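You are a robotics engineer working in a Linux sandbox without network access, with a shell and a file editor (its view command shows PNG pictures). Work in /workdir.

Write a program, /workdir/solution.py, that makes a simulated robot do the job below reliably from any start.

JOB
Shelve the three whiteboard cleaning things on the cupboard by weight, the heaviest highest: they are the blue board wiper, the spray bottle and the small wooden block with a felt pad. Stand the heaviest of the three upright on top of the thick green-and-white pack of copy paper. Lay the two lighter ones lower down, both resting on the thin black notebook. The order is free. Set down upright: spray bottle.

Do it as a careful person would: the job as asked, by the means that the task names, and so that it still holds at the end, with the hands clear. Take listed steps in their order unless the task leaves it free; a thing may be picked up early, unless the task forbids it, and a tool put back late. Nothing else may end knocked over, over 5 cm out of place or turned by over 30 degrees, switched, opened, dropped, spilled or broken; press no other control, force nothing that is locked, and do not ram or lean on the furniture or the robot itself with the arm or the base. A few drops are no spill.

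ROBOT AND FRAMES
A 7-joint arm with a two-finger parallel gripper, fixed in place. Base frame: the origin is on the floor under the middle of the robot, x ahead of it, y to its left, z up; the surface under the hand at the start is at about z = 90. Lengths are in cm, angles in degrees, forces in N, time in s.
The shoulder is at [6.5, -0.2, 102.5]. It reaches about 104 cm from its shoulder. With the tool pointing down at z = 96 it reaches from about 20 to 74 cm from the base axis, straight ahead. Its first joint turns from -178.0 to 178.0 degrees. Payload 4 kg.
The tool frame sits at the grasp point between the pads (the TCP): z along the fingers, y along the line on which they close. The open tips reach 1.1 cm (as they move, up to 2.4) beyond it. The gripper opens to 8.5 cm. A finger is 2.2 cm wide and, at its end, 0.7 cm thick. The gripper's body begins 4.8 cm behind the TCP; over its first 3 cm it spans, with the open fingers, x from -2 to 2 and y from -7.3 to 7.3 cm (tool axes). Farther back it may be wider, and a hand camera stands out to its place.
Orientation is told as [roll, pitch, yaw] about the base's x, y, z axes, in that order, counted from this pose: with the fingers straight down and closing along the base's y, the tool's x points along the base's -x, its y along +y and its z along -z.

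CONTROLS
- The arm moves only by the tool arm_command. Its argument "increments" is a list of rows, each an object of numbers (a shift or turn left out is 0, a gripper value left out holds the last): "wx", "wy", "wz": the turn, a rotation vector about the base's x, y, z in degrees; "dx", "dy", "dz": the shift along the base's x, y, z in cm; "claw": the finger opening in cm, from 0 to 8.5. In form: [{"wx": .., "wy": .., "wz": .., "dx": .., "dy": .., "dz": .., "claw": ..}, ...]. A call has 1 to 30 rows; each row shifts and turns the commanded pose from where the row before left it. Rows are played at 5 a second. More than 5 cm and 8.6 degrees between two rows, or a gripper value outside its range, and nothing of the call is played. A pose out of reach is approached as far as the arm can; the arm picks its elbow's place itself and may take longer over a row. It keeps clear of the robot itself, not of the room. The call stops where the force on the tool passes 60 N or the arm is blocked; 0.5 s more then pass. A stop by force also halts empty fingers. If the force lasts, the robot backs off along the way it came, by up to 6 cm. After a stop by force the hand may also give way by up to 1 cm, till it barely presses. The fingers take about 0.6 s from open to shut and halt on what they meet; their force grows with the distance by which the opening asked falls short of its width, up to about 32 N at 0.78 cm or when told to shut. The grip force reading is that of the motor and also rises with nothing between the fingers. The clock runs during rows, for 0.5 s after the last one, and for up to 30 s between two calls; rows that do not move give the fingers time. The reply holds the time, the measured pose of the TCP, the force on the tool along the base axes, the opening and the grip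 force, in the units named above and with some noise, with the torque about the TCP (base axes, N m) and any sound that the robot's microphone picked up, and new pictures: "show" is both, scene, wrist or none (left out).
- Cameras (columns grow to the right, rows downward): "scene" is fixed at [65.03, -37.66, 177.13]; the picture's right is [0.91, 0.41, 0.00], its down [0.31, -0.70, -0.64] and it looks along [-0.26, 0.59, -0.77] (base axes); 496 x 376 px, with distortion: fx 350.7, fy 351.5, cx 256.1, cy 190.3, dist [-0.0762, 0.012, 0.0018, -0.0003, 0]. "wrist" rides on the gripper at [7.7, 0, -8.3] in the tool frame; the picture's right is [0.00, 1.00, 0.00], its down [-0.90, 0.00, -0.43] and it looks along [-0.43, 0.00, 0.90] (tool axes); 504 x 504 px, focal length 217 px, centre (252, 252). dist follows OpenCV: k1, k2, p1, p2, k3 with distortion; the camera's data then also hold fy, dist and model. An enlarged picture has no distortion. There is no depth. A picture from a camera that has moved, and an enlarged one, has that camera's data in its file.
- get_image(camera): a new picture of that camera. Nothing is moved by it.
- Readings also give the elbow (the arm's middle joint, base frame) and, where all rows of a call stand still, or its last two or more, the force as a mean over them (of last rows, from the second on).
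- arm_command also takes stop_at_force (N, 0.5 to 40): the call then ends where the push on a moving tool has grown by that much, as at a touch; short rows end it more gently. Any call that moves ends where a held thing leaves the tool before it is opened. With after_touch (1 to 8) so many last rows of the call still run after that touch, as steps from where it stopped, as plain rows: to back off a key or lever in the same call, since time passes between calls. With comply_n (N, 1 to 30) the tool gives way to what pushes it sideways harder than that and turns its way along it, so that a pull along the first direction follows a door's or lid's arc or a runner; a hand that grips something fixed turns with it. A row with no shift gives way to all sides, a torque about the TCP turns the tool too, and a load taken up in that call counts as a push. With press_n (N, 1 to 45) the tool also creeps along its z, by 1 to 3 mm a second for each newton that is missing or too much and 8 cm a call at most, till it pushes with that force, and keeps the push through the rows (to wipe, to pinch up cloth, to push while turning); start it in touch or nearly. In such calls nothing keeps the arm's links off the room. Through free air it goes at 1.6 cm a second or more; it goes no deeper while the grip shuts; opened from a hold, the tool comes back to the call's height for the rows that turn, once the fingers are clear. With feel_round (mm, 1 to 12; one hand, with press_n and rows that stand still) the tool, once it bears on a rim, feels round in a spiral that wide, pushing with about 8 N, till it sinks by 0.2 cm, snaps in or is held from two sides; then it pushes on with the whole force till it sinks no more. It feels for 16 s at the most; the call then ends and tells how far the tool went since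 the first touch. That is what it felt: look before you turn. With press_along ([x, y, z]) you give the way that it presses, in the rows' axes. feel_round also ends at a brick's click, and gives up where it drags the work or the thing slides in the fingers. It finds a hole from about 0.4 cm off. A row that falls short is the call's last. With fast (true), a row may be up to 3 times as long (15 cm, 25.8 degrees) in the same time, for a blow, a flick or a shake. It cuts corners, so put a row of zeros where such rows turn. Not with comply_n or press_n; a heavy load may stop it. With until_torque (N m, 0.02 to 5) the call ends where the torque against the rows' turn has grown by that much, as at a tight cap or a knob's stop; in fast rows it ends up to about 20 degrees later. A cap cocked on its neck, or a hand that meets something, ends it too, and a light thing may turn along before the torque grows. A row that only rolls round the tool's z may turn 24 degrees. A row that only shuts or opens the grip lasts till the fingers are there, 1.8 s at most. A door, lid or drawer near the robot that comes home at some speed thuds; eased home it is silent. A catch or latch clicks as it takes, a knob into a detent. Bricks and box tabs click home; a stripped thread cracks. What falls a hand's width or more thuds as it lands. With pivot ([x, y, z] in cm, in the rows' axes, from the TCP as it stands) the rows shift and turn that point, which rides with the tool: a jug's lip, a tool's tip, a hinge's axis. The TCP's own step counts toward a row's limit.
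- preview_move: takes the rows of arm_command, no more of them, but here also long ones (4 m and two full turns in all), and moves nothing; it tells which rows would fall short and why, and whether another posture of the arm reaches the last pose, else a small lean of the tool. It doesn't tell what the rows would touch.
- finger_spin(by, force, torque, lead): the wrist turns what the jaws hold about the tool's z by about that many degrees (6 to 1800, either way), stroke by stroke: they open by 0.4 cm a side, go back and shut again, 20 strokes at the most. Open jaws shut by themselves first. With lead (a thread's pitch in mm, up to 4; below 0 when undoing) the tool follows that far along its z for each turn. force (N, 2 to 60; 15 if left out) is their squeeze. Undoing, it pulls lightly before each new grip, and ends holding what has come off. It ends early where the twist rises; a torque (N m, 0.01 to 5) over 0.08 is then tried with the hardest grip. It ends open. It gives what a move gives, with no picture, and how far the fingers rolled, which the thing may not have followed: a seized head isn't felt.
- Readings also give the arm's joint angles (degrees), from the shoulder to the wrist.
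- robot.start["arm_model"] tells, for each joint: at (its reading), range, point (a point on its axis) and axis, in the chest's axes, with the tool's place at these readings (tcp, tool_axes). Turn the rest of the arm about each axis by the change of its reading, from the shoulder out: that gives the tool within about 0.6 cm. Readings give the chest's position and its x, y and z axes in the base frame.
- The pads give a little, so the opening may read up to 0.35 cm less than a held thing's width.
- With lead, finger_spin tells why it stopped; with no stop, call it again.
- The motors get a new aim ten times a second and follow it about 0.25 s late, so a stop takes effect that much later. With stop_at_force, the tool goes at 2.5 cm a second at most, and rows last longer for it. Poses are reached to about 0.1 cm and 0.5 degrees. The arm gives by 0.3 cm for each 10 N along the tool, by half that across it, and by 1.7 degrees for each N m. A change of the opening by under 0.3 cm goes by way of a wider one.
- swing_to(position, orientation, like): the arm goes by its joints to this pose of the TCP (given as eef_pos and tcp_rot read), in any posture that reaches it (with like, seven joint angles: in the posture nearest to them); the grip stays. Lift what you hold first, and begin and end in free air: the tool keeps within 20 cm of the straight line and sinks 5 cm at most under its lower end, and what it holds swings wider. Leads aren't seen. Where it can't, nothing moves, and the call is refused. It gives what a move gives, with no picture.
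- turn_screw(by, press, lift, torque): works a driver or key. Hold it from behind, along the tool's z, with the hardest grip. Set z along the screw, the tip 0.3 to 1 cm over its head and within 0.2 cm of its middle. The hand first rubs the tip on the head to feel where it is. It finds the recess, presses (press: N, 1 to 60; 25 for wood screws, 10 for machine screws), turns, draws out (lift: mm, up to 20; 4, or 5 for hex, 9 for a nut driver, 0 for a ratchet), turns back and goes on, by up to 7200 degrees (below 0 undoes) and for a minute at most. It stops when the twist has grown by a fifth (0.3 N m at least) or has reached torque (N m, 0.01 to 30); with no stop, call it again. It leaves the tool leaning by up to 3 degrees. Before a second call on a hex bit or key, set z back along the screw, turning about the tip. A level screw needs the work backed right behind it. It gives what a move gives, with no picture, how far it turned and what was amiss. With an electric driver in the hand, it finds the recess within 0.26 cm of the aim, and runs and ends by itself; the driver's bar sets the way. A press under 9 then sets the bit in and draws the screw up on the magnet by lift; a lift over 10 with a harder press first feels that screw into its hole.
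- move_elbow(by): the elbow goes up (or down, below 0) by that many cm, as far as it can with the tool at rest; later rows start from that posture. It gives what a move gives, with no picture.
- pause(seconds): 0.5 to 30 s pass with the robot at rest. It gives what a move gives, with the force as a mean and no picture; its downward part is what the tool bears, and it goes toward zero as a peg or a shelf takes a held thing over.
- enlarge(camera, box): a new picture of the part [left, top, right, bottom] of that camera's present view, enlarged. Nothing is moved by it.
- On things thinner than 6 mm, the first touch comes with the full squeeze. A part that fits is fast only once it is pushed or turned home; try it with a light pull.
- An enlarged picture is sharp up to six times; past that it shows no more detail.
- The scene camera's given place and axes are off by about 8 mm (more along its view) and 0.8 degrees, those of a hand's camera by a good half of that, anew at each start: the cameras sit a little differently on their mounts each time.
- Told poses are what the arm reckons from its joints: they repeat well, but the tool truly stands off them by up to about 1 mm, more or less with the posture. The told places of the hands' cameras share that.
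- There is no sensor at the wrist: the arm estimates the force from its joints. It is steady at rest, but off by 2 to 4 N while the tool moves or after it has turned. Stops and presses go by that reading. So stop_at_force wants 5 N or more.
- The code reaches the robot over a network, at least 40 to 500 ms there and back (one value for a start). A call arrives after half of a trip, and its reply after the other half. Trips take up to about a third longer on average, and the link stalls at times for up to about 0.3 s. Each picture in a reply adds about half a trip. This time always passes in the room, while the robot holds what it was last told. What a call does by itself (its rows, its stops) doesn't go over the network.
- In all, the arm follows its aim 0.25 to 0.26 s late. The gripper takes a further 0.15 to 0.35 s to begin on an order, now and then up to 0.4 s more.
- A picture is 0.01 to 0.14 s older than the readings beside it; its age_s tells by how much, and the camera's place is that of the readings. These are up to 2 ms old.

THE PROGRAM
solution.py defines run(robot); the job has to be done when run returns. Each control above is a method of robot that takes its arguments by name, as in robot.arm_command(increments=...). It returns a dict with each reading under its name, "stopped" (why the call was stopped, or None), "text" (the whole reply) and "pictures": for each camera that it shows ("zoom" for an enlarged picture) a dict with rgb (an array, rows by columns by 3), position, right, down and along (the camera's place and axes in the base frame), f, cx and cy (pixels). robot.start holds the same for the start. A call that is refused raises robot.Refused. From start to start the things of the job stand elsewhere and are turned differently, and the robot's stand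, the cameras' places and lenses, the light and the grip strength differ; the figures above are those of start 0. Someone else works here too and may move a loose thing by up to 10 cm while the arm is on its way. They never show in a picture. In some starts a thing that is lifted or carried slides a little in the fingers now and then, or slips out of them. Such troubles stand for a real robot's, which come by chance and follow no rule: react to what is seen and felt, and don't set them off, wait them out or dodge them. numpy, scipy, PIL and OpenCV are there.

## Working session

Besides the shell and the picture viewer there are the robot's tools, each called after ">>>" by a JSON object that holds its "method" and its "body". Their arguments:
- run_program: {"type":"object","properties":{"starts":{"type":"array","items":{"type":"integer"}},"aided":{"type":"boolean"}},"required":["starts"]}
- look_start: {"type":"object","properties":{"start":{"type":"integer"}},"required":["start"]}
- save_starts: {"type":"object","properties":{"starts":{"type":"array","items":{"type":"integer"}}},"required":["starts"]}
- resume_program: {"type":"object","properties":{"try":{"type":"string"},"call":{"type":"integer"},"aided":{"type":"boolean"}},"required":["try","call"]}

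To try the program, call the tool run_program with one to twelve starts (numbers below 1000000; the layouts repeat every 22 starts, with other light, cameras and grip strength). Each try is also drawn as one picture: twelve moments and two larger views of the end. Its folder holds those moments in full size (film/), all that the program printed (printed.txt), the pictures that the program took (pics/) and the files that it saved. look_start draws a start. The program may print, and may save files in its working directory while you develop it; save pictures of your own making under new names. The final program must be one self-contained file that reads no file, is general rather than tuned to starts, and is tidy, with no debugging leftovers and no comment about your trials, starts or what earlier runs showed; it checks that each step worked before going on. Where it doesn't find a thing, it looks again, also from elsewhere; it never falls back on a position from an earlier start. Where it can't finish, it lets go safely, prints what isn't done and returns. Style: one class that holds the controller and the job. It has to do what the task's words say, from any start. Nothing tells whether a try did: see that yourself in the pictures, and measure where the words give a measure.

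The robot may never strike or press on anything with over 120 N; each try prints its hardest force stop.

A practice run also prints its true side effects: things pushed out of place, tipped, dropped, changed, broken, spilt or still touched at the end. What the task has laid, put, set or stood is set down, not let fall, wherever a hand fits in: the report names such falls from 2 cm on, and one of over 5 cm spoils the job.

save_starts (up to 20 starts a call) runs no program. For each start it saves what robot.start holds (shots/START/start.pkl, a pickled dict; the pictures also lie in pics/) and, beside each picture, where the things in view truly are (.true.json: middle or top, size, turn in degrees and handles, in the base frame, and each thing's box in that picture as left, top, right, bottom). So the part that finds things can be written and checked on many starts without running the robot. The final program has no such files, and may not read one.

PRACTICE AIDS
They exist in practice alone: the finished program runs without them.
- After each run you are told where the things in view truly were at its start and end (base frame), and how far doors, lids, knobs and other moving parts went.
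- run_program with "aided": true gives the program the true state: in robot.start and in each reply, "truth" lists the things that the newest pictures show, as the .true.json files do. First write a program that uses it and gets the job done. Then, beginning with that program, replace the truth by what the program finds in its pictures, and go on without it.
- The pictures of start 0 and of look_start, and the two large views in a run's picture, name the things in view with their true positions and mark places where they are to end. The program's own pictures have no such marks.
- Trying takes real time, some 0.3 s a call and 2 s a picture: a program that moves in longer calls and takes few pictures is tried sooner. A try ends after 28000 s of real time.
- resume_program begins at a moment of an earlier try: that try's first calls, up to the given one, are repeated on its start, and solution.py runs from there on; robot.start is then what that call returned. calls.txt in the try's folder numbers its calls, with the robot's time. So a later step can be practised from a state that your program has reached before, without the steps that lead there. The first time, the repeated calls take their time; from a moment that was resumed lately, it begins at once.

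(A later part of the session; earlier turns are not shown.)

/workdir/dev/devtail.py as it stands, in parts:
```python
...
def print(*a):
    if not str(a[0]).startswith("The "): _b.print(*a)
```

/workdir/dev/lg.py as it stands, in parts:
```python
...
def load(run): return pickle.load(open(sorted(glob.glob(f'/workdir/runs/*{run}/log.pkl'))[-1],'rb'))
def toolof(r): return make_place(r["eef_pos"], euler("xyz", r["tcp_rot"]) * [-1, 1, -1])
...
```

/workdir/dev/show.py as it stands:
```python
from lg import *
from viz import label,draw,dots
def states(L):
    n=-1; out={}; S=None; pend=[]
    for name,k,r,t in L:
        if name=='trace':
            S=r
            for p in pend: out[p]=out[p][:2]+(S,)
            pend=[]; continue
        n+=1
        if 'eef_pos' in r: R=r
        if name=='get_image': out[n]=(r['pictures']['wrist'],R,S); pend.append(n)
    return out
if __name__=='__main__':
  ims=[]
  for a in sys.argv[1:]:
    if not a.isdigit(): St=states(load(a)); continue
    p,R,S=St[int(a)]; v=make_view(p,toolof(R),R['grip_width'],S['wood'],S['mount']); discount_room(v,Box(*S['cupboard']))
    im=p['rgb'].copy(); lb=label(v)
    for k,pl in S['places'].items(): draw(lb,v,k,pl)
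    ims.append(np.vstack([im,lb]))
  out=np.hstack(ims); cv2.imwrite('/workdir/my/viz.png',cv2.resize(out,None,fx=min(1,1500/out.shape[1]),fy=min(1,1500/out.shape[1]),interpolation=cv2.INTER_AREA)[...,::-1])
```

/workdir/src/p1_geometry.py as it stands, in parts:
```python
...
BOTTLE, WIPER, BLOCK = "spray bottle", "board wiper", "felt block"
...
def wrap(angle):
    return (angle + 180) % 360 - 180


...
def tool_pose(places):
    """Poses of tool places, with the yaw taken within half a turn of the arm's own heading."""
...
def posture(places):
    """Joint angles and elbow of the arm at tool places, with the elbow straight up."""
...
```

>>> {"method": "run_program", "body": {"starts": [47,49,50,51,59,64,65,69,71,72,73,81], "aided": true}}

```text
start 47: the program ran to its end; ended at 438 s after 192 calls; force stops 0; side effects: none; picture: runs/014_start47/film.png
truly, at the start (base frame, cm): alcohol spray bottle middle [38.0, 61.1, 101.2], turned 154.0 degrees; ream of paper middle [68.5, 15.4, 92.6], turned 42.0 degrees; felt cleaning block middle [30.6, 32.7, 91.2], turned -175.0 degrees; notebook middle [54.5, 41.4, 90.6], turned -117.0 degrees; board wiper middle [27.6, 54.3, 91.3], turned -132.0 degrees; glue stick middle [26.4, 44.8, 94.8], turned 45.0 degrees; book middle [22.4, 61.4, 101.7], turned -45.0 degrees; book middle [19.8, 64.1, 101.7], turned -45.0 degrees; alcohol spray bottle trigger middle [40.8, 59.7, 108.0], turned to -0.0 degrees (shut 0.0, open 20.0); book middle [17.2, 66.7, 101.7], turned -45.0 degrees
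truly, at the end (base frame, cm): alcohol spray bottle middle [69.6, 18.8, 106.4], turned -49.0 degrees; ream of paper middle [68.5, 15.4, 92.6], turned 42.0 degrees; felt cleaning block middle [56.5, 36.5, 92.5], turned 152.0 degrees; notebook middle [54.5, 41.4, 90.6], turned -117.0 degrees; board wiper middle [49.7, 43.1, 92.6], turned -118.0 degrees; book middle [22.4, 61.4, 101.7], turned -45.0 degrees; glue stick middle [25.9, 44.7, 94.8], turned 40.0 degrees; book middle [19.8, 64.1, 101.7], turned -45.0 degrees; book middle [17.2, 66.7, 101.7], turned -45.0 degrees
truly, parts that move: alcohol spray bottle trigger turns from 0 (shut) to 20 (open) degrees: -0 at the start, -0 to -0 on the way, -0 at the end
Setback: the hand touched something on its way to the board wiper
Setback: the board wiper is no longer where it was

start 49: the program ran to its end; ended at 186 s after 103 calls; force stops 0; side effects: none; picture: runs/014_start49/film.png
truly, at the start (base frame, cm): alcohol spray bottle middle [22.7, 51.3, 101.2], turned -142.0 degrees; ream of paper middle [66.1, 7.6, 92.6], turned -145.0 degrees; felt cleaning block middle [15.8, 30.5, 91.2], turned -69.0 degrees; notebook middle [44.8, 32.2, 90.6], turned 55.0 degrees; board wiper middle [7.0, 47.3, 91.3], turned 98.0 degrees; alcohol spray bottle trigger middle [25.2, 53.2, 108.0], turned to -0.0 degrees (shut 0.0, open 20.0); glue stick middle [22.8, 41.2, 94.8], turned 45.0 degrees; book middle [18.9, 57.9, 101.7], turned -45.0 degrees; book middle [16.3, 60.5, 101.7], turned -45.0 degrees; book middle [13.7, 63.1, 101.7], turned -45.0 degrees
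truly, at the end (base frame, cm): alcohol spray bottle middle [67.3, 7.3, 106.4], turned 151.0 degrees; ream of paper middle [66.1, 7.6, 92.6], turned -145.0 degrees; felt cleaning block middle [49.9, 28.2, 92.5], turned -125.0 degrees; notebook middle [44.8, 32.2, 90.6], turned 55.0 degrees; board wiper middle [41.1, 35.5, 92.6], turned 55.0 degrees; book middle [18.9, 57.9, 101.7], turned -45.0 degrees; book middle [16.3, 60.5, 101.7], turned -45.0 degrees; book middle [13.7, 63.1, 101.7], turned -45.0 degrees; glue stick middle [22.8, 41.2, 94.8], turned 45.0 degrees
truly, parts that move: alcohol spray bottle trigger turns from 0 (shut) to 20 (open) degrees: -0 at the start, -0 to -0 on the way, -0 at the end

start 50: the program ran to its end; ended at 209 s after 114 calls; force stops 0; side effects: none; picture: runs/014_start50/film.png
truly, at the start (base frame, cm): alcohol spray bottle middle [55.5, 21.7, 101.2], turned 0.0 degrees; ream of paper middle [42.6, -36.6, 92.6], turned -13.0 degrees; felt cleaning block middle [39.7, 23.3, 91.2], turned 35.0 degrees; notebook middle [40.7, -5.7, 90.6], turned 36.0 degrees; board wiper middle [36.8, 36.1, 91.3], turned 28.0 degrees; alcohol spray bottle trigger middle [52.4, 21.7, 108.0], turned to -0.0 degrees (shut 0.0, open 20.0); book middle [54.3, 27.6, 101.7], turned -90.0 degrees; book middle [54.3, 31.3, 101.7], turned -90.0 degrees; glue stick middle [45.3, 13.0, 94.8], turned 0.0 degrees; book middle [54.3, 35.0, 101.7], turned -90.0 degrees
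truly, at the end (base frame, cm): alcohol spray bottle middle [42.6, -36.2, 106.4], turned -87.0 degrees; ream of paper middle [42.6, -36.6, 92.6], turned -13.0 degrees; felt cleaning block middle [40.0, -0.9, 92.5], turned -55.0 degrees; notebook middle [40.7, -5.7, 90.6], turned 35.0 degrees; board wiper middle [43.9, -9.5, 92.6], turned 35.0 degrees
truly, parts that move: alcohol spray bottle trigger turns from 0 (shut) to 20 (open) degrees: -0 at the start, -0 to -0 on the way, -0 at the end
Setback: the board wiper is no longer where it was

start 51: the program ran to its end; ended at 202 s after 99 calls; force stops 0; side effects: none; picture: runs/014_start51/film.png
truly, at the start (base frame, cm): alcohol spray bottle middle [30.9, 59.4, 101.2], turned -13.0 degrees; ream of paper middle [64.9, 14.7, 92.6], turned 36.0 degrees; felt cleaning block middle [15.8, 39.7, 91.2], turned -157.0 degrees; notebook middle [46.3, 37.5, 90.6], turned -63.0 degrees; board wiper middle [11.9, 49.4, 91.3], turned -159.0 degrees; glue stick middle [22.9, 48.3, 94.8], turned 45.0 degrees; book middle [18.9, 65.0, 101.7], turned -45.0 degrees; alcohol spray bottle trigger middle [27.9, 60.0, 108.0], turned to -0.0 degrees (shut 0.0, open 20.0); book middle [16.3, 67.6, 101.7], turned -45.0 degrees; book middle [13.7, 70.2, 101.7], turned -45.0 degrees
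truly, at the end (base frame, cm): alcohol spray bottle middle [64.3, 14.6, 106.4], turned -68.0 degrees; ream of paper middle [64.9, 14.7, 92.6], turned 36.0 degrees; felt cleaning block middle [42.0, 36.0, 92.5], turned 179.0 degrees; notebook middle [46.3, 37.5, 90.6], turned -63.0 degrees; board wiper middle [51.0, 39.8, 92.6], turned 119.0 degrees; alcohol spray bottle trigger middle [63.1, 17.5, 113.2], turned to -0.0 degrees (shut 0.0, open 20.0)
truly, parts that move: alcohol spray bottle trigger turns from 0 (shut) to 20 (open) degrees: -0 at the start, -0 to -0 on the way, -0 at the end

start 59: the program ran to its end; ended at 578 s after 222 calls; force stops 0; side effects: cleaning block tipped; picture: runs/014_start59/film.png
truly, at the start (base frame, cm): alcohol spray bottle middle [45.3, 60.5, 101.2], turned -39.0 degrees; ream of paper middle [62.4, 18.1, 92.6], turned -129.0 degrees; felt cleaning block middle [34.5, 52.6, 91.2], turned -87.0 degrees; notebook middle [40.2, 32.1, 90.6], turned 149.0 degrees; board wiper middle [9.6, 53.2, 91.3], turned 134.0 degrees; glue stick middle [26.4, 44.8, 94.8], turned 45.0 degrees; book middle [22.4, 61.4, 101.7], turned -45.0 degrees; book middle [19.8, 64.1, 101.7], turned -45.0 degrees; alcohol spray bottle trigger middle [42.9, 62.4, 108.0], turned to -0.0 degrees (shut 0.0, open 20.0); book middle [17.2, 66.7, 101.7], turned -45.0 degrees
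truly, at the end (base frame, cm): alcohol spray bottle middle [61.7, 18.1, 106.4], turned -7.0 degrees; ream of paper middle [62.4, 18.1, 92.6], turned -129.0 degrees; felt cleaning block middle [28.6, 41.1, 91.2], turned -141.0 degrees; notebook middle [40.2, 32.1, 90.6], turned 149.0 degrees; board wiper middle [42.5, 36.5, 92.6], turned 148.0 degrees; glue stick middle [26.4, 44.8, 94.8], turned 45.0 degrees; book middle [22.4, 61.4, 101.7], turned -45.0 degrees; book middle [19.8, 64.1, 101.7], turned -45.0 degrees; alcohol spray bottle trigger middle [58.7, 18.5, 113.2], turned to -0.0 degrees (shut 0.0, open 20.0); book middle [17.2, 66.7, 101.7], turned -45.0 degrees
truly, parts that move: alcohol spray bottle trigger turns from 0 (shut) to 20 (open) degrees: -0 at the start, -0 to -0 on the way, -0 at the end
Setback: the spray bottle slipped out of the fingers
Setback: no grip on the spray bottle was found
Setback: no grip on the spray bottle was found
Setback: no grip on the spray bottle was found
Setback: the felt block slipped out of the fingers
Setback: no grip on the felt block was found
Setback: not seen: felt block
Setback: not seen: felt block
Setback: no grip on the spray bottle was found
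Setback: no grip on the spray bottle was found
Setback: no grip on the spray bottle was found
Setback: not seen: felt block
Setback: the arm fell short of its aim
Setback: the arm fell short of its aim
Setback: no grip on the felt block was found
Setback: the arm fell short of its aim
Setback: the arm fell short of its aim
Setback: the arm fell short of its aim
Not done: the felt block is not known to be on the notebook.

start 64: the program ran to its end; ended at 233 s after 131 calls; force stops 0; side effects: none; picture: runs/014_start64/film.png
truly, at the start (base frame, cm): alcohol spray bottle middle [32.4, 57.6, 101.2], turned 89.0 degrees; ream of paper middle [69.3, 19.5, 92.6], turned -156.0 degrees; felt cleaning block middle [16.7, 44.4, 91.2], turned 90.0 degrees; notebook middle [38.0, 39.5, 90.6], turned 135.0 degrees; board wiper middle [0.7, 65.5, 91.3], turned -46.0 degrees; alcohol spray bottle trigger middle [32.3, 54.5, 108.0], turned to -0.0 degrees (shut 0.0, open 20.0); glue stick middle [26.4, 51.8, 94.8], turned 45.0 degrees; book middle [22.4, 68.5, 101.7], turned -45.0 degrees; book middle [19.8, 71.1, 101.7], turned -45.0 degrees; book middle [17.2, 73.7, 101.7], turned -45.0 degrees
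truly, at the end (base frame, cm): alcohol spray bottle middle [69.2, 19.2, 106.4], turned 39.0 degrees; ream of paper middle [69.3, 19.5, 92.6], turned -156.0 degrees; felt cleaning block middle [39.6, 44.0, 92.5], turned 45.0 degrees; notebook middle [38.0, 39.5, 90.6], turned 135.0 degrees; board wiper middle [34.2, 36.4, 92.6], turned -45.0 degrees; glue stick middle [26.4, 51.8, 94.8], turned 45.0 degrees; book middle [22.4, 68.5, 101.7], turned -45.0 degrees; book middle [19.8, 71.1, 101.7], turned -45.0 degrees; book middle [17.2, 73.7, 101.7], turned -45.0 degrees
truly, parts that move: alcohol spray bottle trigger turns from 0 (shut) to 20 (open) degrees: -0 at the start, -0 to -0 on the way, -0 at the end
Setback: stopped in row 2: the arm was blocked (arm near the robot's body); the commanded pose is now the measured one
Setback: the board wiper slipped out of the fingers

start 65: the program ran to its end; ended at 215 s after 104 calls; force stops 0; side effects: none; picture: runs/014_start65/film.png
truly, at the start (base frame, cm): alcohol spray bottle middle [22.3, 52.9, 101.2], turned -56.0 degrees; ream of paper middle [61.9, 14.6, 92.6], turned -44.0 degrees; felt cleaning block middle [12.7, 35.8, 91.2], turned 128.0 degrees; notebook middle [33.7, 29.6, 90.6], turned -33.0 degrees; board wiper middle [-0.3, 52.0, 91.3], turned -163.0 degrees; alcohol spray bottle trigger middle [20.6, 55.4, 108.0], turned to -0.0 degrees (shut 0.0, open 20.0); glue stick middle [19.3, 44.8, 94.8], turned 45.0 degrees; book middle [15.3, 61.4, 101.7], turned -45.0 degrees; book middle [12.7, 64.1, 101.7], turned -45.0 degrees; book middle [10.1, 66.7, 101.7], turned -45.0 degrees
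truly, at the end (base frame, cm): alcohol spray bottle middle [62.8, 15.0, 106.4], turned -149.0 degrees; ream of paper middle [61.9, 14.6, 92.6], turned -44.0 degrees; felt cleaning block middle [33.4, 24.9, 92.5], turned 56.0 degrees; notebook middle [33.7, 29.6, 90.6], turned -33.0 degrees; board wiper middle [36.6, 33.9, 92.6], turned 147.0 degrees; book middle [15.3, 61.4, 101.7], turned -45.0 degrees; book middle [12.7, 64.1, 101.7], turned -45.0 degrees; glue stick middle [19.3, 44.8, 94.8], turned 45.0 degrees; book middle [10.1, 66.7, 101.7], turned -45.0 degrees
truly, parts that move: alcohol spray bottle trigger turns from 0 (shut) to 20 (open) degrees: -0 at the start, -0 to -0 on the way, -0 at the end; left cupboard door slides from 0 (shut) to 335 (open) mm: 0 at the start, 0 to 0 on the way, 0 at the end
Setback: the board wiper is no longer where it was

start 69: the program ran to its end; ended at 273 s after 140 calls; force stops 0; side effects: none; picture: runs/014_start69/film.png
truly, at the start (base frame, cm): alcohol spray bottle middle [38.0, 61.1, 101.2], turned 154.0 degrees; ream of paper middle [68.5, 15.4, 92.6], turned 42.0 degrees; felt cleaning block middle [30.6, 32.7, 91.2], turned -175.0 degrees; notebook middle [54.5, 41.4, 90.6], turned -117.0 degrees; board wiper middle [27.6, 54.3, 91.3], turned -132.0 degrees; glue stick middle [26.4, 44.8, 94.8], turned 45.0 degrees; alcohol spray bottle trigger middle [40.8, 59.7, 108.0], turned to -0.0 degrees (shut 0.0, open 20.0); book middle [22.4, 61.4, 101.7], turned -45.0 degrees
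truly, at the end (base frame, cm): alcohol spray bottle middle [67.5, 13.7, 106.4], turned 73.0 degrees; ream of paper middle [68.5, 15.4, 92.6], turned 42.0 degrees; felt cleaning block middle [56.9, 37.9, 92.5], turned 154.0 degrees; notebook middle [54.5, 41.4, 90.6], turned -117.0 degrees; board wiper middle [49.8, 43.9, 92.6], turned -114.0 degrees; book middle [22.4, 61.4, 101.7], turned -45.0 degrees; glue stick middle [26.4, 44.8, 94.8], turned 45.0 degrees; book middle [19.8, 64.1, 101.7], turned -45.0 degrees; book middle [17.2, 66.7, 101.7], turned -45.0 degrees
truly, parts that move: alcohol spray bottle trigger turns from 0 (shut) to 20 (open) degrees: -0 at the start, -0 to -0 on the way, -0 at the end
Setback: the board wiper is no longer where it was
Setback: the felt block slipped out of the fingers

start 71: the program ran to its end; ended at 316 s after 159 calls; force stops 0; side effects: none; picture: runs/014_start71/film.png
truly, at the start (base frame, cm): alcohol spray bottle middle [22.7, 51.3, 101.2], turned -142.0 degrees; ream of paper middle [66.1, 7.6, 92.6], turned -145.0 degrees; felt cleaning block middle [15.8, 30.5, 91.2], turned -69.0 degrees; notebook middle [44.8, 32.2, 90.6], turned 55.0 degrees; board wiper middle [7.0, 47.3, 91.3], turned 98.0 degrees; alcohol spray bottle trigger middle [25.2, 53.2, 108.0], turned to -0.0 degrees (shut 0.0, open 20.0); glue stick middle [22.8, 41.2, 94.8], turned 45.0 degrees; book middle [18.9, 57.9, 101.7], turned -45.0 degrees; book middle [16.3, 60.5, 101.7], turned -45.0 degrees; book middle [13.7, 63.1, 101.7], turned -45.0 degrees
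truly, at the end (base frame, cm): alcohol spray bottle middle [63.1, 4.1, 106.4], turned 179.0 degrees; ream of paper middle [66.1, 7.6, 92.6], turned -145.0 degrees; felt cleaning block middle [49.7, 28.3, 92.5], turned -125.0 degrees; notebook middle [44.8, 32.2, 90.6], turned 55.0 degrees; board wiper middle [40.9, 35.3, 92.6], turned 55.0 degrees; book middle [18.9, 57.9, 101.7], turned -45.0 degrees; book middle [16.3, 60.5, 101.7], turned -45.0 degrees; glue stick middle [22.8, 41.2, 94.8], turned 45.0 degrees; book middle [13.7, 63.1, 101.7], turned -45.0 degrees
truly, parts that move: alcohol spray bottle trigger turns from 0 (shut) to 20 (open) degrees: -0 at the start, -0 to -0 on the way, -0 at the end
Setback: the board wiper slipped out of the fingers
Setback: the board wiper slipped out of the fingers

start 72: the program ran to its end; ended at 243 s after 114 calls; force stops 0; side effects: none; picture: runs/014_start72/film.png
truly, at the start (base frame, cm): alcohol spray bottle middle [55.5, 21.7, 101.2], turned 0.0 degrees; ream of paper middle [42.6, -36.6, 92.6], turned -13.0 degrees; felt cleaning block middle [39.7, 23.3, 91.2], turned 35.0 degrees; notebook middle [40.7, -5.7, 90.6], turned 36.0 degrees; board wiper middle [36.8, 36.1, 91.3], turned 28.0 degrees; alcohol spray bottle trigger middle [52.4, 21.7, 108.0], turned to -0.0 degrees (shut 0.0, open 20.0); glue stick middle [45.3, 13.0, 94.8], turned 0.0 degrees; book middle [54.3, 27.6, 101.7], turned -90.0 degrees; book middle [54.3, 31.3, 101.7], turned -90.0 degrees; book middle [54.3, 35.0, 101.7], turned -90.0 degrees
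truly, at the end (base frame, cm): alcohol spray bottle middle [40.8, -36.2, 106.4], turned -83.0 degrees; ream of paper middle [42.6, -36.6, 92.6], turned -13.0 degrees; felt cleaning block middle [40.2, -1.0, 92.5], turned -55.0 degrees; notebook middle [40.7, -5.7, 90.6], turned 35.0 degrees; board wiper middle [43.7, -10.0, 92.6], turned 35.0 degrees
truly, parts that move: alcohol spray bottle trigger turns from 0 (shut) to 20 (open) degrees: -0 at the start, -0 to -0 on the way, -0 at the end
Setback: the board wiper is no longer where it was

start 73: the program ran to its end; ended at 271 s after 108 calls; force stops 0; side effects: none; picture: runs/014_start73/film.png
truly, at the start (base frame, cm): alcohol spray bottle middle [30.9, 59.4, 101.2], turned -13.0 degrees; ream of paper middle [64.9, 14.7, 92.6], turned 36.0 degrees; felt cleaning block middle [15.8, 39.7, 91.2], turned -157.0 degrees; notebook middle [46.3, 37.5, 90.6], turned -63.0 degrees; board wiper middle [11.9, 49.4, 91.3], turned -159.0 degrees; glue stick middle [22.9, 48.3, 94.8], turned 45.0 degrees; alcohol spray bottle trigger middle [27.9, 60.0, 108.0], turned to -0.0 degrees (shut 0.0, open 20.0); book middle [18.9, 65.0, 101.7], turned -45.0 degrees; book middle [16.3, 67.6, 101.7], turned -45.0 degrees; book middle [13.7, 70.2, 101.7], turned -45.0 degrees
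truly, at the end (base frame, cm): alcohol spray bottle middle [64.3, 14.7, 106.4], turned -67.0 degrees; ream of paper middle [64.9, 14.7, 92.6], turned 36.0 degrees; felt cleaning block middle [42.0, 36.2, 92.5], turned 176.0 degrees; notebook middle [46.3, 37.5, 90.6], turned -63.0 degrees; board wiper middle [51.0, 39.6, 92.6], turned 117.0 degrees; alcohol spray bottle trigger middle [63.0, 17.5, 113.2], turned to -0.0 degrees (shut 0.0, open 20.0)
truly, parts that move: alcohol spray bottle trigger turns from 0 (shut) to 20 (open) degrees: -0 at the start, -0 to -0 on the way, -0 at the end
Setback: the board wiper is no longer where it was

start 81: the program ran to its end; ended at 404 s after 188 calls; force stops 0; side effects: none; picture: runs/014_start81/film.png
truly, at the start (base frame, cm): alcohol spray bottle middle [45.3, 60.5, 101.2], turned -39.0 degrees; ream of paper middle [62.4, 18.1, 92.6], turned -129.0 degrees; felt cleaning block middle [34.5, 52.6, 91.2], turned -87.0 degrees; notebook middle [40.2, 32.1, 90.6], turned 149.0 degrees; board wiper middle [9.6, 53.2, 91.3], turned 134.0 degrees
truly, at the end (base frame, cm): alcohol spray bottle middle [62.1, 18.7, 106.4], turned -66.0 degrees; ream of paper middle [62.4, 18.1, 92.6], turned -129.0 degrees; felt cleaning block middle [43.3, 34.2, 92.5], turned -119.0 degrees; notebook middle [40.2, 32.1, 90.6], turned 149.0 degrees; board wiper middle [37.2, 27.9, 92.6], turned -31.0 degrees; alcohol spray bottle trigger middle [60.8, 21.5, 113.2], turned to -0.0 degrees (shut 0.0, open 20.0)
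truly, parts that move: alcohol spray bottle trigger turns from 0 (shut) to 20 (open) degrees: -0 at the start, -0 to -0 on the way, -0 at the end
Setback: the board wiper slipped out of the fingers
Setback: the board wiper slipped out of the fingers
Setback: the felt block slipped out of the fingers
```

```bash
cd /workdir/dev && python3 audit.py 014; python3 lg.py 014_start59 10 260 | grep -v get_image | grep -vE ' 12[5-8]\.[0-9 ] .* (8\.[0-9 ]|7\.[0-9]|1[45]\.[0-9 ]|2[34]\.[0-9 ])\] w 8.[45]' | grep -v ' G t' | cut -c1-150
```

```text
014_start47 inset [5.5, 1.3, 1.7] tilt [0, 0, 0] ['n80', 'n-9'] err 0.3/-2 0.2/1 0.2/0 | near spra -1.3@44 glue 0.6@134 pack 0.7@106 book 0.6@136 | finds 38spra 41spra 43spra? 45felt? 59book 64spra 64felt 107spra 120boar 125felt? 157felt cpu 107
014_start49 inset [5.6, 1.4, 1.7] tilt [0, 0, 0] ['n80'] err 0.0/3 0.2/0 0.3/0 | near  | finds  cpu 37
014_start50 inset [5.5, 1.6, 2.6] tilt [0, 0, 0] ['n80'] err 0.6/-1 0.1/0 0.2/0 | near book 1.2@24 | finds 49boar cpu 46
014_start51 inset [5.4, 1.8, 1.7] tilt [0, 0, 0] ['n90'] err 0.3/-2 0.2/-0 0.3/-0 | near  | finds 94book cpu 41
014_start59 inset [5.6, 1.7, -10.4] tilt [0, 180, 0] ['n70', 'n6'] err 0.2/-2 0.2/-0 0.2/0 | near book 0.9@66 wall 1.1@158 | finds 35spra 42spra 50spra 107spra 107felt 114felt? 122felt? 131spra 131felt 138spra 146spra 183felt? 199felt? 210felt cpu 286
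014_start64 inset [7.0, 1.5, 2.6] tilt [0, 0, 0] ['h35'] err 0.1/0 0.3/-1 0.2/-1 0.2/-2 | near  | finds 66boar cpu 61
014_start65 inset [5.9, 1.9, 2.8] tilt [0, 0, 0] ['h20'] err 0.1/0 0.1/-0 0.1/-1 | near  | finds 47boar cpu 47
014_start69 inset [6.1, 1.8, 3.1] tilt [0, 0, 0] ['n80'] err 0.4/-2 0.4/-0 0.1/0 0.1/-0 | near note 0.0@124 | finds 36spra 49boar 54felt? 75book 80felt 109felt cpu 81
014_start71 inset [5.0, 1.7, 1.9] tilt [0, 0, 0] ['n80'] err 0.2/4 0.1/0 0.2/-0 0.2/-0 0.2/0 | near spra 0.1@39 note -0.0@117 | finds 38spra 41spra 69boar 102boar cpu 78
014_start72 inset [5.0, 2.0, 2.8] tilt [0, 0, 0] ['n80'] err 1.0/8 0.3/-0 0.2/1 | near  | finds 51boar 53boar cpu 46
014_start73 inset [5.5, 1.7, 1.8] tilt [0, 0, 0] ['n90'] err 0.2/-3 0.2/-0 0.4/1 | near  | finds 47boar 103book 106spra cpu 49
014_start81 inset [5.6, 1.6, 3.4] tilt [0, 0, 0] ['n70'] err 0.3/-1 0.1/-0 0.1/0 0.1/-0 0.2/-0 | near book 0.7@54 note -0.0@119 | finds 69boar 104boar 155felt cpu 107
   find pack of copy paper (array([62.55, 18.46, 90.  ]), np.float64(1.0), array([ 0.15,  0.36, -0.14]))
   find notebook (array([39.87, 32.25, 90.  ]), np.float64(1.0), array([-0.33,  0.15, -0.35]))
   find books (array([19.8 , 64.46, 90.  ]), np.float64(1.0), array([-0.03,  0.36,  0.89]))
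   find spray bottle (array([46.  , 59.95, 90.  ]), np.float64(1.0), array([ 0.04, -0.02, -0.1 ]))
   find board wiper (array([ 9.45, 53.25, 90.  ]), np.float64(1.0), array([-0.15,  0.05,  0.31]))
   find glue stick (array([26.28, 44.59, 90.  ]), np.float64(1.0), array([-0.12, -0.21,  0.29]))
   find felt block (array([34.49, 52.67, 90.  ]), np.float64(1.0), array([-0.01,  0.07, -0.05]))
   grip spray bottle [ 45.8  58.6 105.4  80.9   0.   70. ] [7.5 2.7 2.4]
11 arm_c 2 claw t29 [ 16.6  42.7 125.9  76.    0.   15.3] w 7.52 fz -0.3 
12 arm_c 7  t31 [ 30.4  46.  117.4  78.5  -0.1  42.4] w 7.52 fz 1.4 
14 arm_c 7  t36 [ 44.1  49.4 108.8  80.7  -0.2  69.9] w 7.52 fz 0.2 
24 arm_c 2 claw t51 [ 45.8  58.7 105.5  79.6   0.1  70. ] w 3.23 fz 2.0 
25 arm_c 7  t53 [ 45.8  58.8 109.   79.5   0.   69.8] w 3.23 fz -5.5 
   release spray bottle [ 61.7  17.4 110.6  50.8   0.   70. ] [ 4.7  2.7 -0. ]
26 arm_c 12  t57 [ 44.3  48.6 108.9  74.7   0.   70.1] w 0.0 fz 0.0 stopped in row 12: the held thing left the tool; the command
27 arm_c 11  t60 [ 41.8  39.5 112.3  74.7  -0.   70.2] w 0.0 fz -0.3 
29 arm_c 11  t65 [ 24.7  44.3 128.   67.1   0.   24. ] w 0.0 fz 0.6 
   find spray bottle (array([50.89, 50.4 , 93.55]), np.float64(-0.1), array([ 6.41, -9.11, -2.17]))
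   find spray bottle (array([50.84, 50.56, 93.31]), np.float64(-0.1), array([ 6.36, -8.95, -1.97]))
   find spray bottle (array([50.72, 50.4 , 93.61]), np.float64(-0.2), array([ 6.24, -9.11, -2.94]))
   grip board wiper [  9.6  53.   92.8 134.6  -5.   10. ] [6.8 5.2 3.9]
53 arm_c 2 claw t156 [ 46.8  15.1 128.   20.4   0.3  15.1] w 6.85 fz 0.4 
54 arm_c 11  t160 [ 30.3  28.1 117.9  66.9  -3.9  15.7] w 6.85 fz 1.4 
56 arm_c 11  t164 [ 13.9  40.9 107.8 113.5  -8.4  16.4] w 6.85 fz 0.3 
58 arm_c 7  t167 [ 10.2  51.2 102.6 134.6  -4.8   9.9] w 6.85 fz 0.1 
68 arm_c 2 claw t180 [  9.5  52.8  92.8 134.1  -4.8   9.9] w 5.31 fz -0.1 
69 arm_c 7  t182 [  9.6  52.8  96.3 134.   -4.8  10. ] w 5.31 fz -2.4 
   release board wiper [ 42.6  36.3  94.1 148.2   0.   10. ] [ 6.8  5.2 -0.4]
70 arm_c 3  t184 [ 10.   50.2  96.8 130.9  -4.9  10. ] w 5.25 fz -1.1 
72 arm_c 20  t189 [ 22.1  36.9 100.7 168.8  -2.5   9.9] w 5.25 fz -2.2 
74 arm_c 16  t193 [ 36.7  34.4  98.2 127.2  -0.1  10.2] w 5.21 fz -1.2 
76 arm_c 7  t196 [ 42.6  36.4  97.6 148.1   0.1  10.3] w 5.21 fz -0.4 
80 arm_c 2 claw t203 [ 42.7  36.4  94.9 148.4   0.   10.1] w 6.8 fz 0.6 
81 arm_c 11  t206 [ 44.1  35.5 104.7 148.4  -0.1  10.1] w 6.8 fz -0.3 
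   grip felt block [34.4 52.5 92.6 93.7  0.  10. ] [8.5 4.7 6.3]
83 arm_c 2 claw t212 [ 44.2  35.5 104.7 148.4  -0.1  10.1] w 8.48 fz -0.3 
84 arm_c 11  t215 [ 34.4  50.8 102.4  93.8   0.2   9.9] w 8.48 fz -0.3 
94 arm_c 2 claw t227 [34.4 52.2 92.7 92.8  0.2 10. ] w 4.72 fz 0.5 
95 arm_c 7  t229 [34.4 52.1 96.1 92.8  0.1 10. ] w 4.72 fz -1.6 
   release felt block [36.1 29.5 93.9 59.  -0.  10. ] [ 6.7  4.7 -0.3]
96 arm_c 10  t232 [36.6 44.5 99.9 74.2  0.  10.1] w 4.72 fz -1.2 
98 arm_c 13  t236 [36.9 38.2 99.7 70.2 -0.1 10.3] w 0.0 fz -0.1 stopped in row 9: the held thing left the tool; the commande
99 arm_c 11  t238 [ 36.3  36.5 109.6  70.2  -0.1  10.4] w 0.0 fz 0.4 
101 arm_c 10  t242 [ 24.5  44.3 128.   67.1  -0.1  24. ] w 0.0 fz 1.2 
   find spray bottle (array([50.86, 50.46, 93.73]), np.float64(-0.2), array([ 6.38, -9.05, -1.94]))
   find felt block (array([42.12, 69.05, 92.5 ]), np.float64(-1.0), array([13.52, 27.95, 59.01]))
   find felt block None
   find felt block None
   find spray bottle (array([50.79, 50.55, 93.55]), np.float64(-0.2), array([ 6.31, -8.96, -2.25]))
   find felt block (array([42.  , 68.44, 92.5 ]), np.float64(-1.0), array([13.4 , 27.34, 60.32]))
   find spray bottle (array([51.02, 50.45, 93.04]), np.float64(-0.1), array([ 6.54, -9.07, -0.88]))
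   find spray bottle (array([51.13, 50.37, 93.03]), np.float64(-0.1), array([ 6.66, -9.14, -0.12]))
   grip spray bottle [ 42.1  62.1  93.  127.5 -11.4   6.2] [3.8 2.7 1. ]
147 arm_c 2 claw t423 [ 17.3  42.6 126.   75.3  -0.1  15. ] w 3.84 fz -0.5 
148 arm_c 8  t426 [ 29.3  51.4 114.5 101.2  -5.8  10.4] w 3.84 fz 0.1 
150 arm_c 8  t431 [ 41.2  60.1 102.8 127.6 -11.6   6.1] w 3.84 fz -1.1 
160 arm_c 2 claw t452 [ 42.4  62.   92.8 125.2 -10.4  10.5] w 2.83 fz 1.5 
161 arm_c 2  t453 [ 42.6  61.7  93.8 124.  -10.2  15.5] w 2.79 fz -3.5 
162 arm_c 2  t454 [ 42.8  61.3  95.  123.3 -10.3  20.3] w 2.79 fz -3.5 
163 arm_c 2  t456 [ 43.1  61.   96.3 122.5 -10.2  24.4] w 2.79 fz -2.4 
164 arm_c 2  t457 [ 43.5  60.4  97.3 121.4  -9.9  29.5] w 2.79 fz -3.1 
165 arm_c 2  t458 [ 43.9  59.9  98.3 120.7  -9.6  34.1] w 2.79 fz -2.8 
166 arm_c 2  t460 [ 44.3  59.2  99.3 120.1  -9.2  38.9] w 2.79 fz -2.0 
167 arm_c 2  t461 [ 44.8  58.5 100.2 119.3  -8.7  43.7] w 2.79 fz -1.4 
168 arm_c 2  t462 [ 45.3  57.8 101.  118.5  -8.7  48.3] w 2.79 fz -3.2 
169 arm_c 2  t463 [ 45.9  56.9 101.9 117.9  -8.1  53.2] w 2.79 fz -2.8 
170 arm_c 2  t464 [ 46.6  56.1 102.5 117.4  -7.3  57.6] w 2.79 fz -2.3 
171 arm_c 2  t465 [ 47.2  55.2 103.1 116.8  -6.6  62.4] w 2.79 fz -2.1 
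172 arm_c 2  t466 [ 47.8  54.2 103.6 116.2  -6.2  67. ] w 2.79 fz -0.8 
173 arm_c 2  t467 [ 48.5  53.3 104.1 115.7  -5.2  71.8] w 2.79 fz 1.3 
174 arm_c 2  t468 [ 49.1  52.3 104.4 115.3  -4.7  76.4] w 2.79 fz 2.2 
175 arm_c 2  t469 [ 49.9  51.3 104.6 114.8  -3.8  81.2] w 2.79 fz 2.1 
176 arm_c 2  t470 [ 50.6  50.2 104.8 114.7  -2.8  86. ] w 2.79 fz 4.6 
177 arm_c 2  t472 [ 51.4  49.2 104.8 114.4  -2.   90.6] w 2.79 fz 4.4 
178 arm_c 2  t473 [ 52.1  48.1 104.8 114.2  -1.1  95.3] w 2.79 fz 4.4 
179 arm_c 7  t475 [ 52.   48.2 107.9 114.4  -1.1  95. ] w 2.79 fz -4.1 
   release spray bottle [ 62.2  17.5 110.   71.6  -0.3  99.5] [ 3.8  2.7 -0.4]
180 arm_c 15  t479 [ 54.6  36.1 112.9  88.1  -0.8  97.1] w 2.79 fz -5.8 
182 arm_c 22  t486 [ 62.2  17.7 113.5  71.3  -0.3  99.5] w 2.79 fz -5.5 
   find felt block None
   release spray bottle [ 62.2  17.5 110.   71.6  -0.3  99.5] [ 3.8  2.7 -0.3]
184 arm_c 2  t487 [ 62.2  17.6 113.5  71.3  -0.4  99.5] w 2.79 fz -5.6 
188 arm_c 2 claw t495 [ 62.2  17.6 109.8  71.3  -0.4  99.6] w 3.84 fz -0.1 
189 arm_c 11  t498 [ 59.1   8.3 108.2  71.4  -0.4  99.7] w 3.84 fz -0.3 
191 arm_c 14  t503 [ 55.9   9.2 118.1  41.9   0.   61.7] w 3.84 fz -0.9 
193 arm_c 14  t507 [ 52.8  10.2 128.   12.5   0.1  24.2] w 3.84 fz -0.3 
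   find felt block None
201 arm_c 5  t531 [ 22.1  42.9 127.1  69.5   0.   19.5] w 8.53 fz -0.3 
203 arm_c 3  t534 [ 22.1  42.9 127.2  69.4   0.1  19.4] w 8.53 fz -0.3 
   find felt block (array([64.74, 20.98, 97.55]), np.float64(0.0), array([ 36.14, -20.12, -44.44]))
214 arm_c 8  t565 [ 30.4  33.  124.9  53.6  -0.1   7.5] w 8.53 fz 0.1 
216 arm_c 7  t568 [ 29.2  33.6 124.9  55.4  -0.1   7.6] w 8.53 fz -1.4 
219 arm_c 7  t575 [ 25.3  36.2 127.3  61.9   0.   10.4] w 8.53 fz 0.2 
221 arm_c 4  t577 [ 25.3  36.2 127.3  61.8   0.1  10.3] w 8.53 fz 0.6 
   end
```

```bash
cd /workdir/dev && cat > jt.py <<'E'
from lg import *
L=load(sys.argv[1]); n=-1
for name,k,r,t in L:
    if name=='trace': continue
    n+=1
    if int(sys.argv[2])<=n<=int(sys.argv[3]) and 'eef_pos' in r: print(n,tool_pose(toolof(r)).round(0),r['joint angles'],'model',posture(toolof(r))[0].round(0),r['elbow'],(r.get('stopped') or '')[:50])
E
python3 jt.py 014_start59 189 222; python3 jt.py 014_start64 0 5; python3 show.py 014_start59 100 102 105
```

```text
189 [ 59.   8. 108.  71.  -0. 100.] [-63.8, 94.3, -93.7, 98.5, -6.5, 37.1, 96.0] model [-25.  49.   0. 100. -89. 102. 149.] [23.39, -38.19, 99.9] 
191 [ 56.   9. 118.  42.   0.  62.] [-83.7, 28.8, -95.0, 108.0, -21.3, 25.7, 58.9] model [-17.   3.   0. 110. -70.  53.  97.] [6.92, -19.72, 139.7] 
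193 [ 53.  10. 128.  13.   0.  24.] [-124.6, -18.0, -104.3, 57.4, -29.0, 94.1, 20.5] model [12.  9.  0. 59. -0. 88.  0.] [12.6, 12.01, 142.3] 
195 [ 53.  10. 128.  12.  -0.  24.] [-124.9, -18.5, -104.3, 56.8, -29.0, 94.6, 20.1] model [13.  9.  0. 58.  0. 89. -0.] [12.89, 12.19, 142.21] 
196 [ 42.  31. 128.  40.   0.  24.] [-99.0, -16.5, -110.8, 56.8, -25.1, 93.3, 17.7] model [41.  9.  0. 58.  0. 89. -0.] [6.59, 12.59, 142.72] 
198 [ 25.  44. 128.  67.   0.  24.] [-72.6, -36.9, -63.2, 57.0, -65.0, 113.6, 37.2] model [67.  9.  0. 58. -0. 89. -0.] [-2.49, 24.3, 135.8] 
201 [ 22.  43. 127.  70.   0.  20.] [-70.4, -36.9, -63.3, 56.7, -62.0, 117.3, 38.4] model [69.  9.  0. 58. -0. 93.  0.] [-3.48, 23.98, 135.79] 
203 [ 22.  43. 127.  69.   0.  19.] [-70.6, -36.9, -63.4, 56.6, -62.0, 117.4, 38.4] model [69.  9.  0. 58. -0. 94.  0.] [-3.41, 23.99, 135.8] 
205 [ 25.  44. 128.  67.   0.  24.] [-72.3, -36.6, -63.9, 56.9, -64.4, 113.3, 37.0] model [67.  9.  0. 58. -0. 89.  0.] [-2.61, 24.1, 135.9] 
207 [ 43.  31. 128.  41.   0.  24.] [-95.9, -29.9, -77.1, 56.5, -51.6, 105.5, 31.8] model [40.  9.  0. 58. -0. 89.  0.] [7.21, 21.5, 138.61] 
209 [ 53.  10. 128.  13.  -0.  24.] [-122.9, -28.8, -79.0, 56.9, -49.0, 103.9, 31.1] model [12.  9.  0. 58.  0. 89.  0.] [16.41, 18.01, 139.1] 
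212 [ 43.  18. 125.  25.  -0.   8.] [-111.8, -26.0, -89.5, 56.1, -34.6, 113.5, 29.4] model [ 26.  11.   0.  58.   0. 104.  -0.] [12.0, 18.1, 140.01] 
214 [ 30.  33. 125.  54.  -0.   8.] [-84.2, -26.2, -89.8, 55.7, -34.9, 113.9, 29.3] model [ 54.  11.   0.  57.   0. 105.  -0.] [2.89, 18.9, 140.0] 
216 [ 29.  34. 125.  55.  -0.   8.] [-81.8, -25.8, -89.5, 56.3, -34.5, 113.6, 29.5] model [ 55.  10.   0.  58.   0. 104.   0.] [2.19, 18.59, 140.12] 
217 [ 29.  33. 128.  55.  -0.   8.] [-88.1, -23.0, -98.8, 48.0, -31.9, 118.0, 25.0] model [ 55.  12.   0.  49.   0. 111.   0.] [4.21, 17.01, 141.01] 
219 [ 25.  36. 127.  62.   0.  10.] [-116.0, -10.0, -171.6, 53.9, -2.7, 105.9, 5.1] model [ 62.  10.   0.  54.   0. 106.  -0.] [7.59, 7.38, 143.88] 
221 [ 25.  36. 127.  62.   0.  10.] [-116.1, -10.0, -171.6, 53.9, -2.8, 105.9, 5.1] model [ 62.  10.   0.  54.  -0. 106.  -0.] [7.59, 7.38, 143.88] 
0 [ 15.  34. 118. 180.   0.  -0.] [76.0, 6.0, 1.6, 76.3, -0.2, 97.6, 105.6] model [ 75.   6.   0.  76.   0.  98. 105.] [7.6, 4.18, 144.31] 
2 [ 15.  34. 118. 180.   0.  -0.] [75.9, 6.0, 1.5, 76.1, -0.2, 97.9, 105.5] model [ 75.   6.   0.  76.  -0.  98. 105.] [7.6, 4.18, 144.31] stopped in row 2: the arm was blocked (arm near th
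3 [ 42.  25. 126.  35.   0.  15.] [37.3, 9.2, 3.5, 58.6, -0.9, 97.1, 0.8] model [35.  9.  0. 59. -0. 97.  0.] [11.71, 3.7, 143.99] 
5 [ 46.  19. 126.  25.   0.  15.] [30.4, 9.2, 7.7, 58.6, -2.0, 97.2, 1.7] model [25.  9.  0. 58. -0. 97.  0.] [12.21, 3.01, 144.0] 
```

View /workdir/my/viz.png

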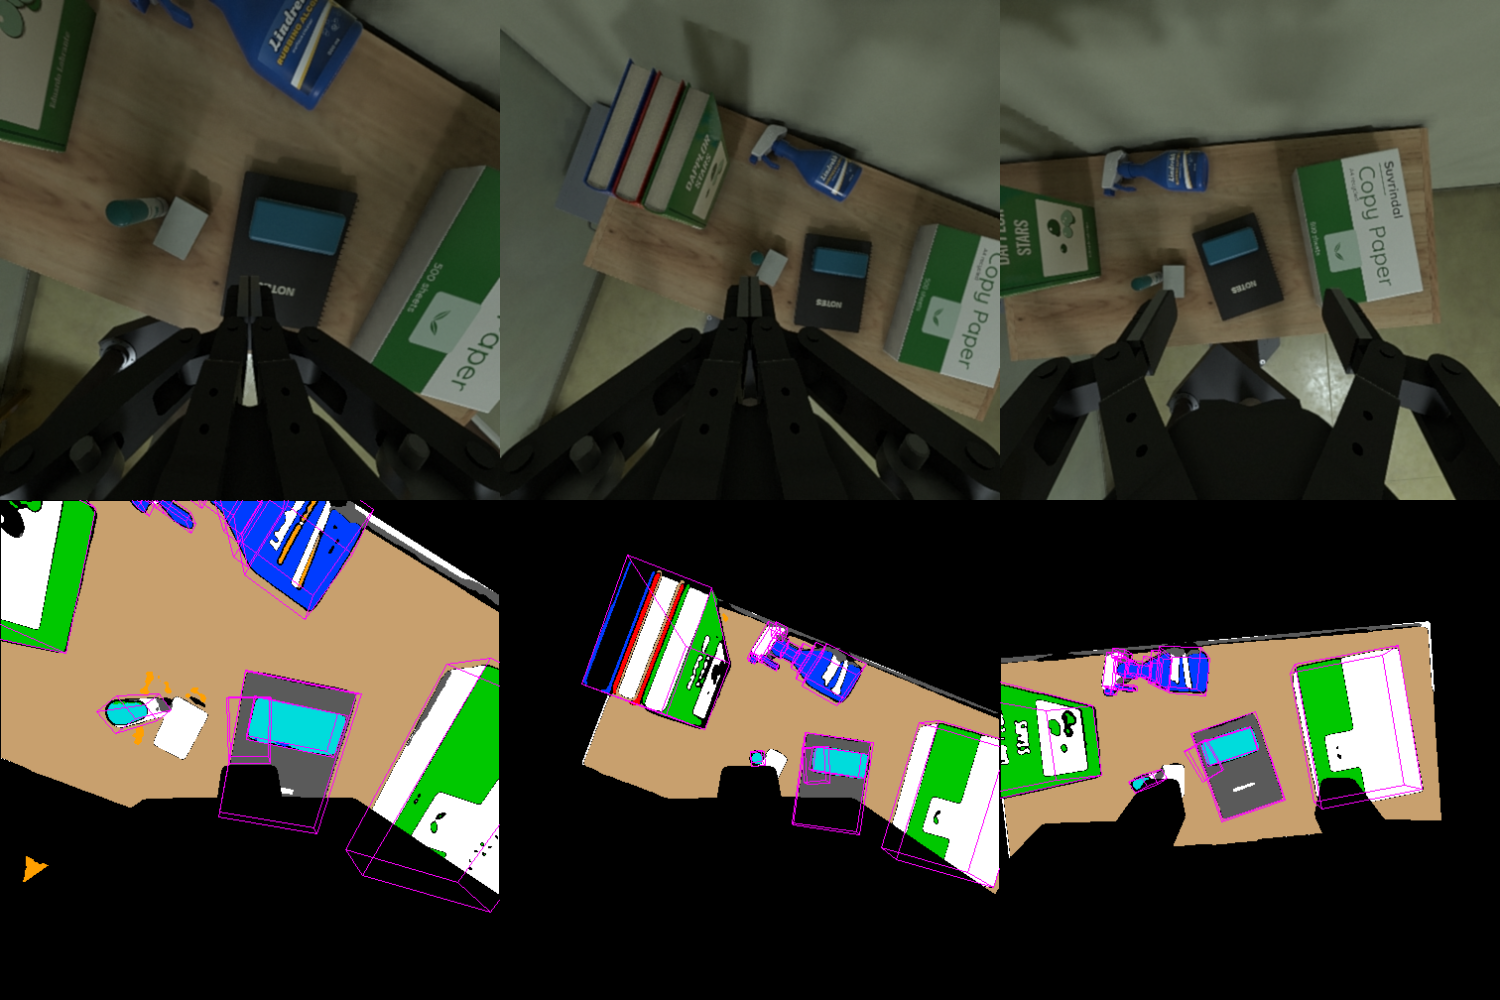

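```bash
cd /workdir/dev && cat > bt.py <<'E'
from lg import *
for run,lo,hi in zip(sys.argv[1::3],sys.argv[2::3],sys.argv[3::3]):
  L=load(run); n=-1; print(run)
  for name,k,r,t in L:
    if name=='trace':
        if k[0]=='find' and k[1]==BOTTLE and int(lo)<=n<=int(hi): print('  find',None if k[2] is None else k[2][:3,3])
        continue
    n+=1
    if int(lo)<=n<=int(hi):
        if 'eef_pos' in r: R=r; print(n,tool_pose(toolof(r)).round(1),'w',r['grip_width'],r['ft_force'],'elbow z',r['elbow'][2],(r.get('stopped') or '')[:20])
        for th in r.get('truth',[]) if name=='get_image' else []:
            if th['name']=='alcohol spray bottle': print('     true',th['centre'],'tilt',th['tilt'],'nozzle rel. hand',wrap(th['yaw']+180-tool_pose(toolof(R))[3]).round())
E
python3 bt.py 014_start47 22 46 014_start71 22 41;  python3 show.py 014_start47 33 38 014_start71 33 38
```

```text
014_start47
22 [ 38.8  59.6 105.5 131.2  -0.1  80.2] w 5.92 [-1.6, 1.0, 0.9] elbow z 123.39 
     true [38.0, 61.1, 101.2] tilt 0 nozzle rel. hand -157.0
24 [ 37.2  61.4 105.1 132.2  -0.   80.2] w 5.92 [0.9, 1.5, 0.1] elbow z 123.0 
     true [37.9, 61.1, 101.3] tilt 1 nozzle rel. hand -158.0
26 [ 37.2  61.4 105.1 132.4   0.3  80.2] w 2.81 [0.5, -2.8, -0.7] elbow z 122.9 
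27 [ 37.3  61.5 108.6 132.3   0.1  80.1] w 2.75 [1.6, -0.9, -4.0] elbow z 124.4 
28 [ 47.5  45.8 110.3 110.8   0.2  80.1] w 2.75 [1.0, 0.6, -3.9] elbow z 132.5 
     true [48.1, 44.5, 106.5] tilt 8 nozzle rel. hand -175.0
30 [ 57.7  30.  112.   89.1   0.3  80. ] w 2.75 [-0.5, -2.8, -2.4] elbow z 135.47 
     true [57.8, 28.6, 108.2] tilt 8 nozzle rel. hand -174.0
32 [ 68.   14.3 113.7  67.5   0.1  79.9] w 2.75 [-0.2, 0.1, -4.5] elbow z 135.8 
     true [67.5, 12.9, 109.9] tilt 8 nozzle rel. hand -174.0
34 [ 68.   14.4 110.7  67.5   0.1  80. ] w 2.75 [0.9, -0.8, -3.5] elbow z 134.82 stopped in row 15: t
35 [ 68.   14.4 110.7  67.5   0.1  79.9] w 2.75 [0.5, -0.1, -0.4] elbow z 134.82 stopped in row 3: th
36 [ 68.   14.4 110.6  67.5  -0.1  80. ] w 4.68 [2.0, 0.2, -1.5] elbow z 134.7 
37 [ 64.3   5.2 112.4  67.5  -0.1  79.9] w 4.68 [-1.1, 0.6, -3.9] elbow z 135.6 
     true [62.7, 4.4, 108.4] tilt 8 nozzle rel. hand -175.0
  find [65.88 10.41 95.2 ]
39 [ 64.3   5.3 112.5  67.5  -0.1  79.9] w 7.49 [-2.0, -1.3, 0.9] elbow z 135.6 
40 [ 59.1  -1.8 117.7  41.3   4.9 112.5] w 7.49 [-1.5, -1.0, -3.3] elbow z 135.19 
     true [57.0, 0.0, 111.9] tilt 16 nozzle rel. hand -147.0
  find [67.72 14.39 95.2 ]
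42 [ 48.6  15.6 112.7  43.7   8.1  78.5] w 7.43 [-1.2, -0.6, -5.0] elbow z 144.4 
     true [47.0, 17.4, 106.5] tilt 13 nozzle rel. hand -145.0
  find None
44 [ 38.1  32.8 107.8  46.1  11.4  44.7] w 7.49 [-4.7, 0.9, 0.9] elbow z 144.29 
     true [32.5, 38.8, 92.4] tilt 92 nozzle rel. hand 144.0
46 [ 27.5  50.1 102.7  48.9  14.5  10.2] w 7.49 [-4.4, 0.7, 1.5] elbow z 138.99 
014_start71
22 [ 22.1  50.5 105.2 132.4  -0.1  79.9] w 3.84 [0.6, 2.1, 0.8] elbow z 135.09 
     true [22.7, 51.3, 101.2] tilt 0 nozzle rel. hand -94.0
24 [ 22.1  50.4 105.1 132.1  -0.2  79.9] w 2.81 [1.4, 1.6, 1.3] elbow z 135.09 
25 [ 22.1  50.5 108.6 132.1  -0.2  79.8] w 2.81 [-1.0, 1.3, -4.1] elbow z 136.79 
26 [ 32.9  48.  109.6 132.2  -0.   80.1] w 2.81 [-0.4, 2.1, -4.7] elbow z 133.5 
     true [33.3, 48.8, 105.7] tilt 0 nozzle rel. hand -94.0
28 [ 44.1  34.5 111.  109.3  -0.3  80.1] w 2.81 [-0.1, 1.5, -5.5] elbow z 136.71 
     true [44.9, 35.0, 107.0] tilt 4 nozzle rel. hand -96.0
30 [ 55.3  21.1 112.4  85.7   0.1  79.9] w 2.81 [0.4, 1.3, -6.4] elbow z 137.4 
     true [56.1, 21.2, 108.5] tilt 4 nozzle rel. hand -97.0
32 [ 66.6   7.8 113.9  62.6  -0.2  80.2] w 2.81 [-1.4, -0.6, -6.8] elbow z 136.59 
     true [67.4, 7.5, 109.9] tilt 4 nozzle rel. hand -97.0
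34 [ 66.6   7.8 110.5  62.6  -0.3  80.2] w 2.81 [0.0, 1.3, -4.0] elbow z 135.29 stopped in row 17: t
35 [ 66.6   7.8 110.5  62.5  -0.2  80. ] w 2.81 [0.6, 0.1, -2.8] elbow z 135.41 stopped in row 3: th
36 [ 66.6   7.8 110.6  62.5  -0.2  80.1] w 3.8 [1.0, -0.1, -0.1] elbow z 135.41 
37 [ 62.   -0.9 112.2  62.4  -0.2  80. ] w 3.8 [1.0, 0.3, -1.4] elbow z 136.0 
     true [63.6, 1.9, 106.6] tilt 11 nozzle rel. hand -75.0
  find [61.39  1.06 95.2 ]
39 [ 62.   -0.9 112.2  62.4  -0.2  79.9] w 8.53 [0.6, -0.3, 0.0] elbow z 136.0 
40 [ 49.5 -12.2 113.5  53.7   4.   65.8] w 8.53 [-0.5, 1.5, 1.3] elbow z 140.4 
     true [63.1, 4.1, 106.4] tilt 0 nozzle rel. hand -55.0
  find [62.26  4.2  95.2 ]
```

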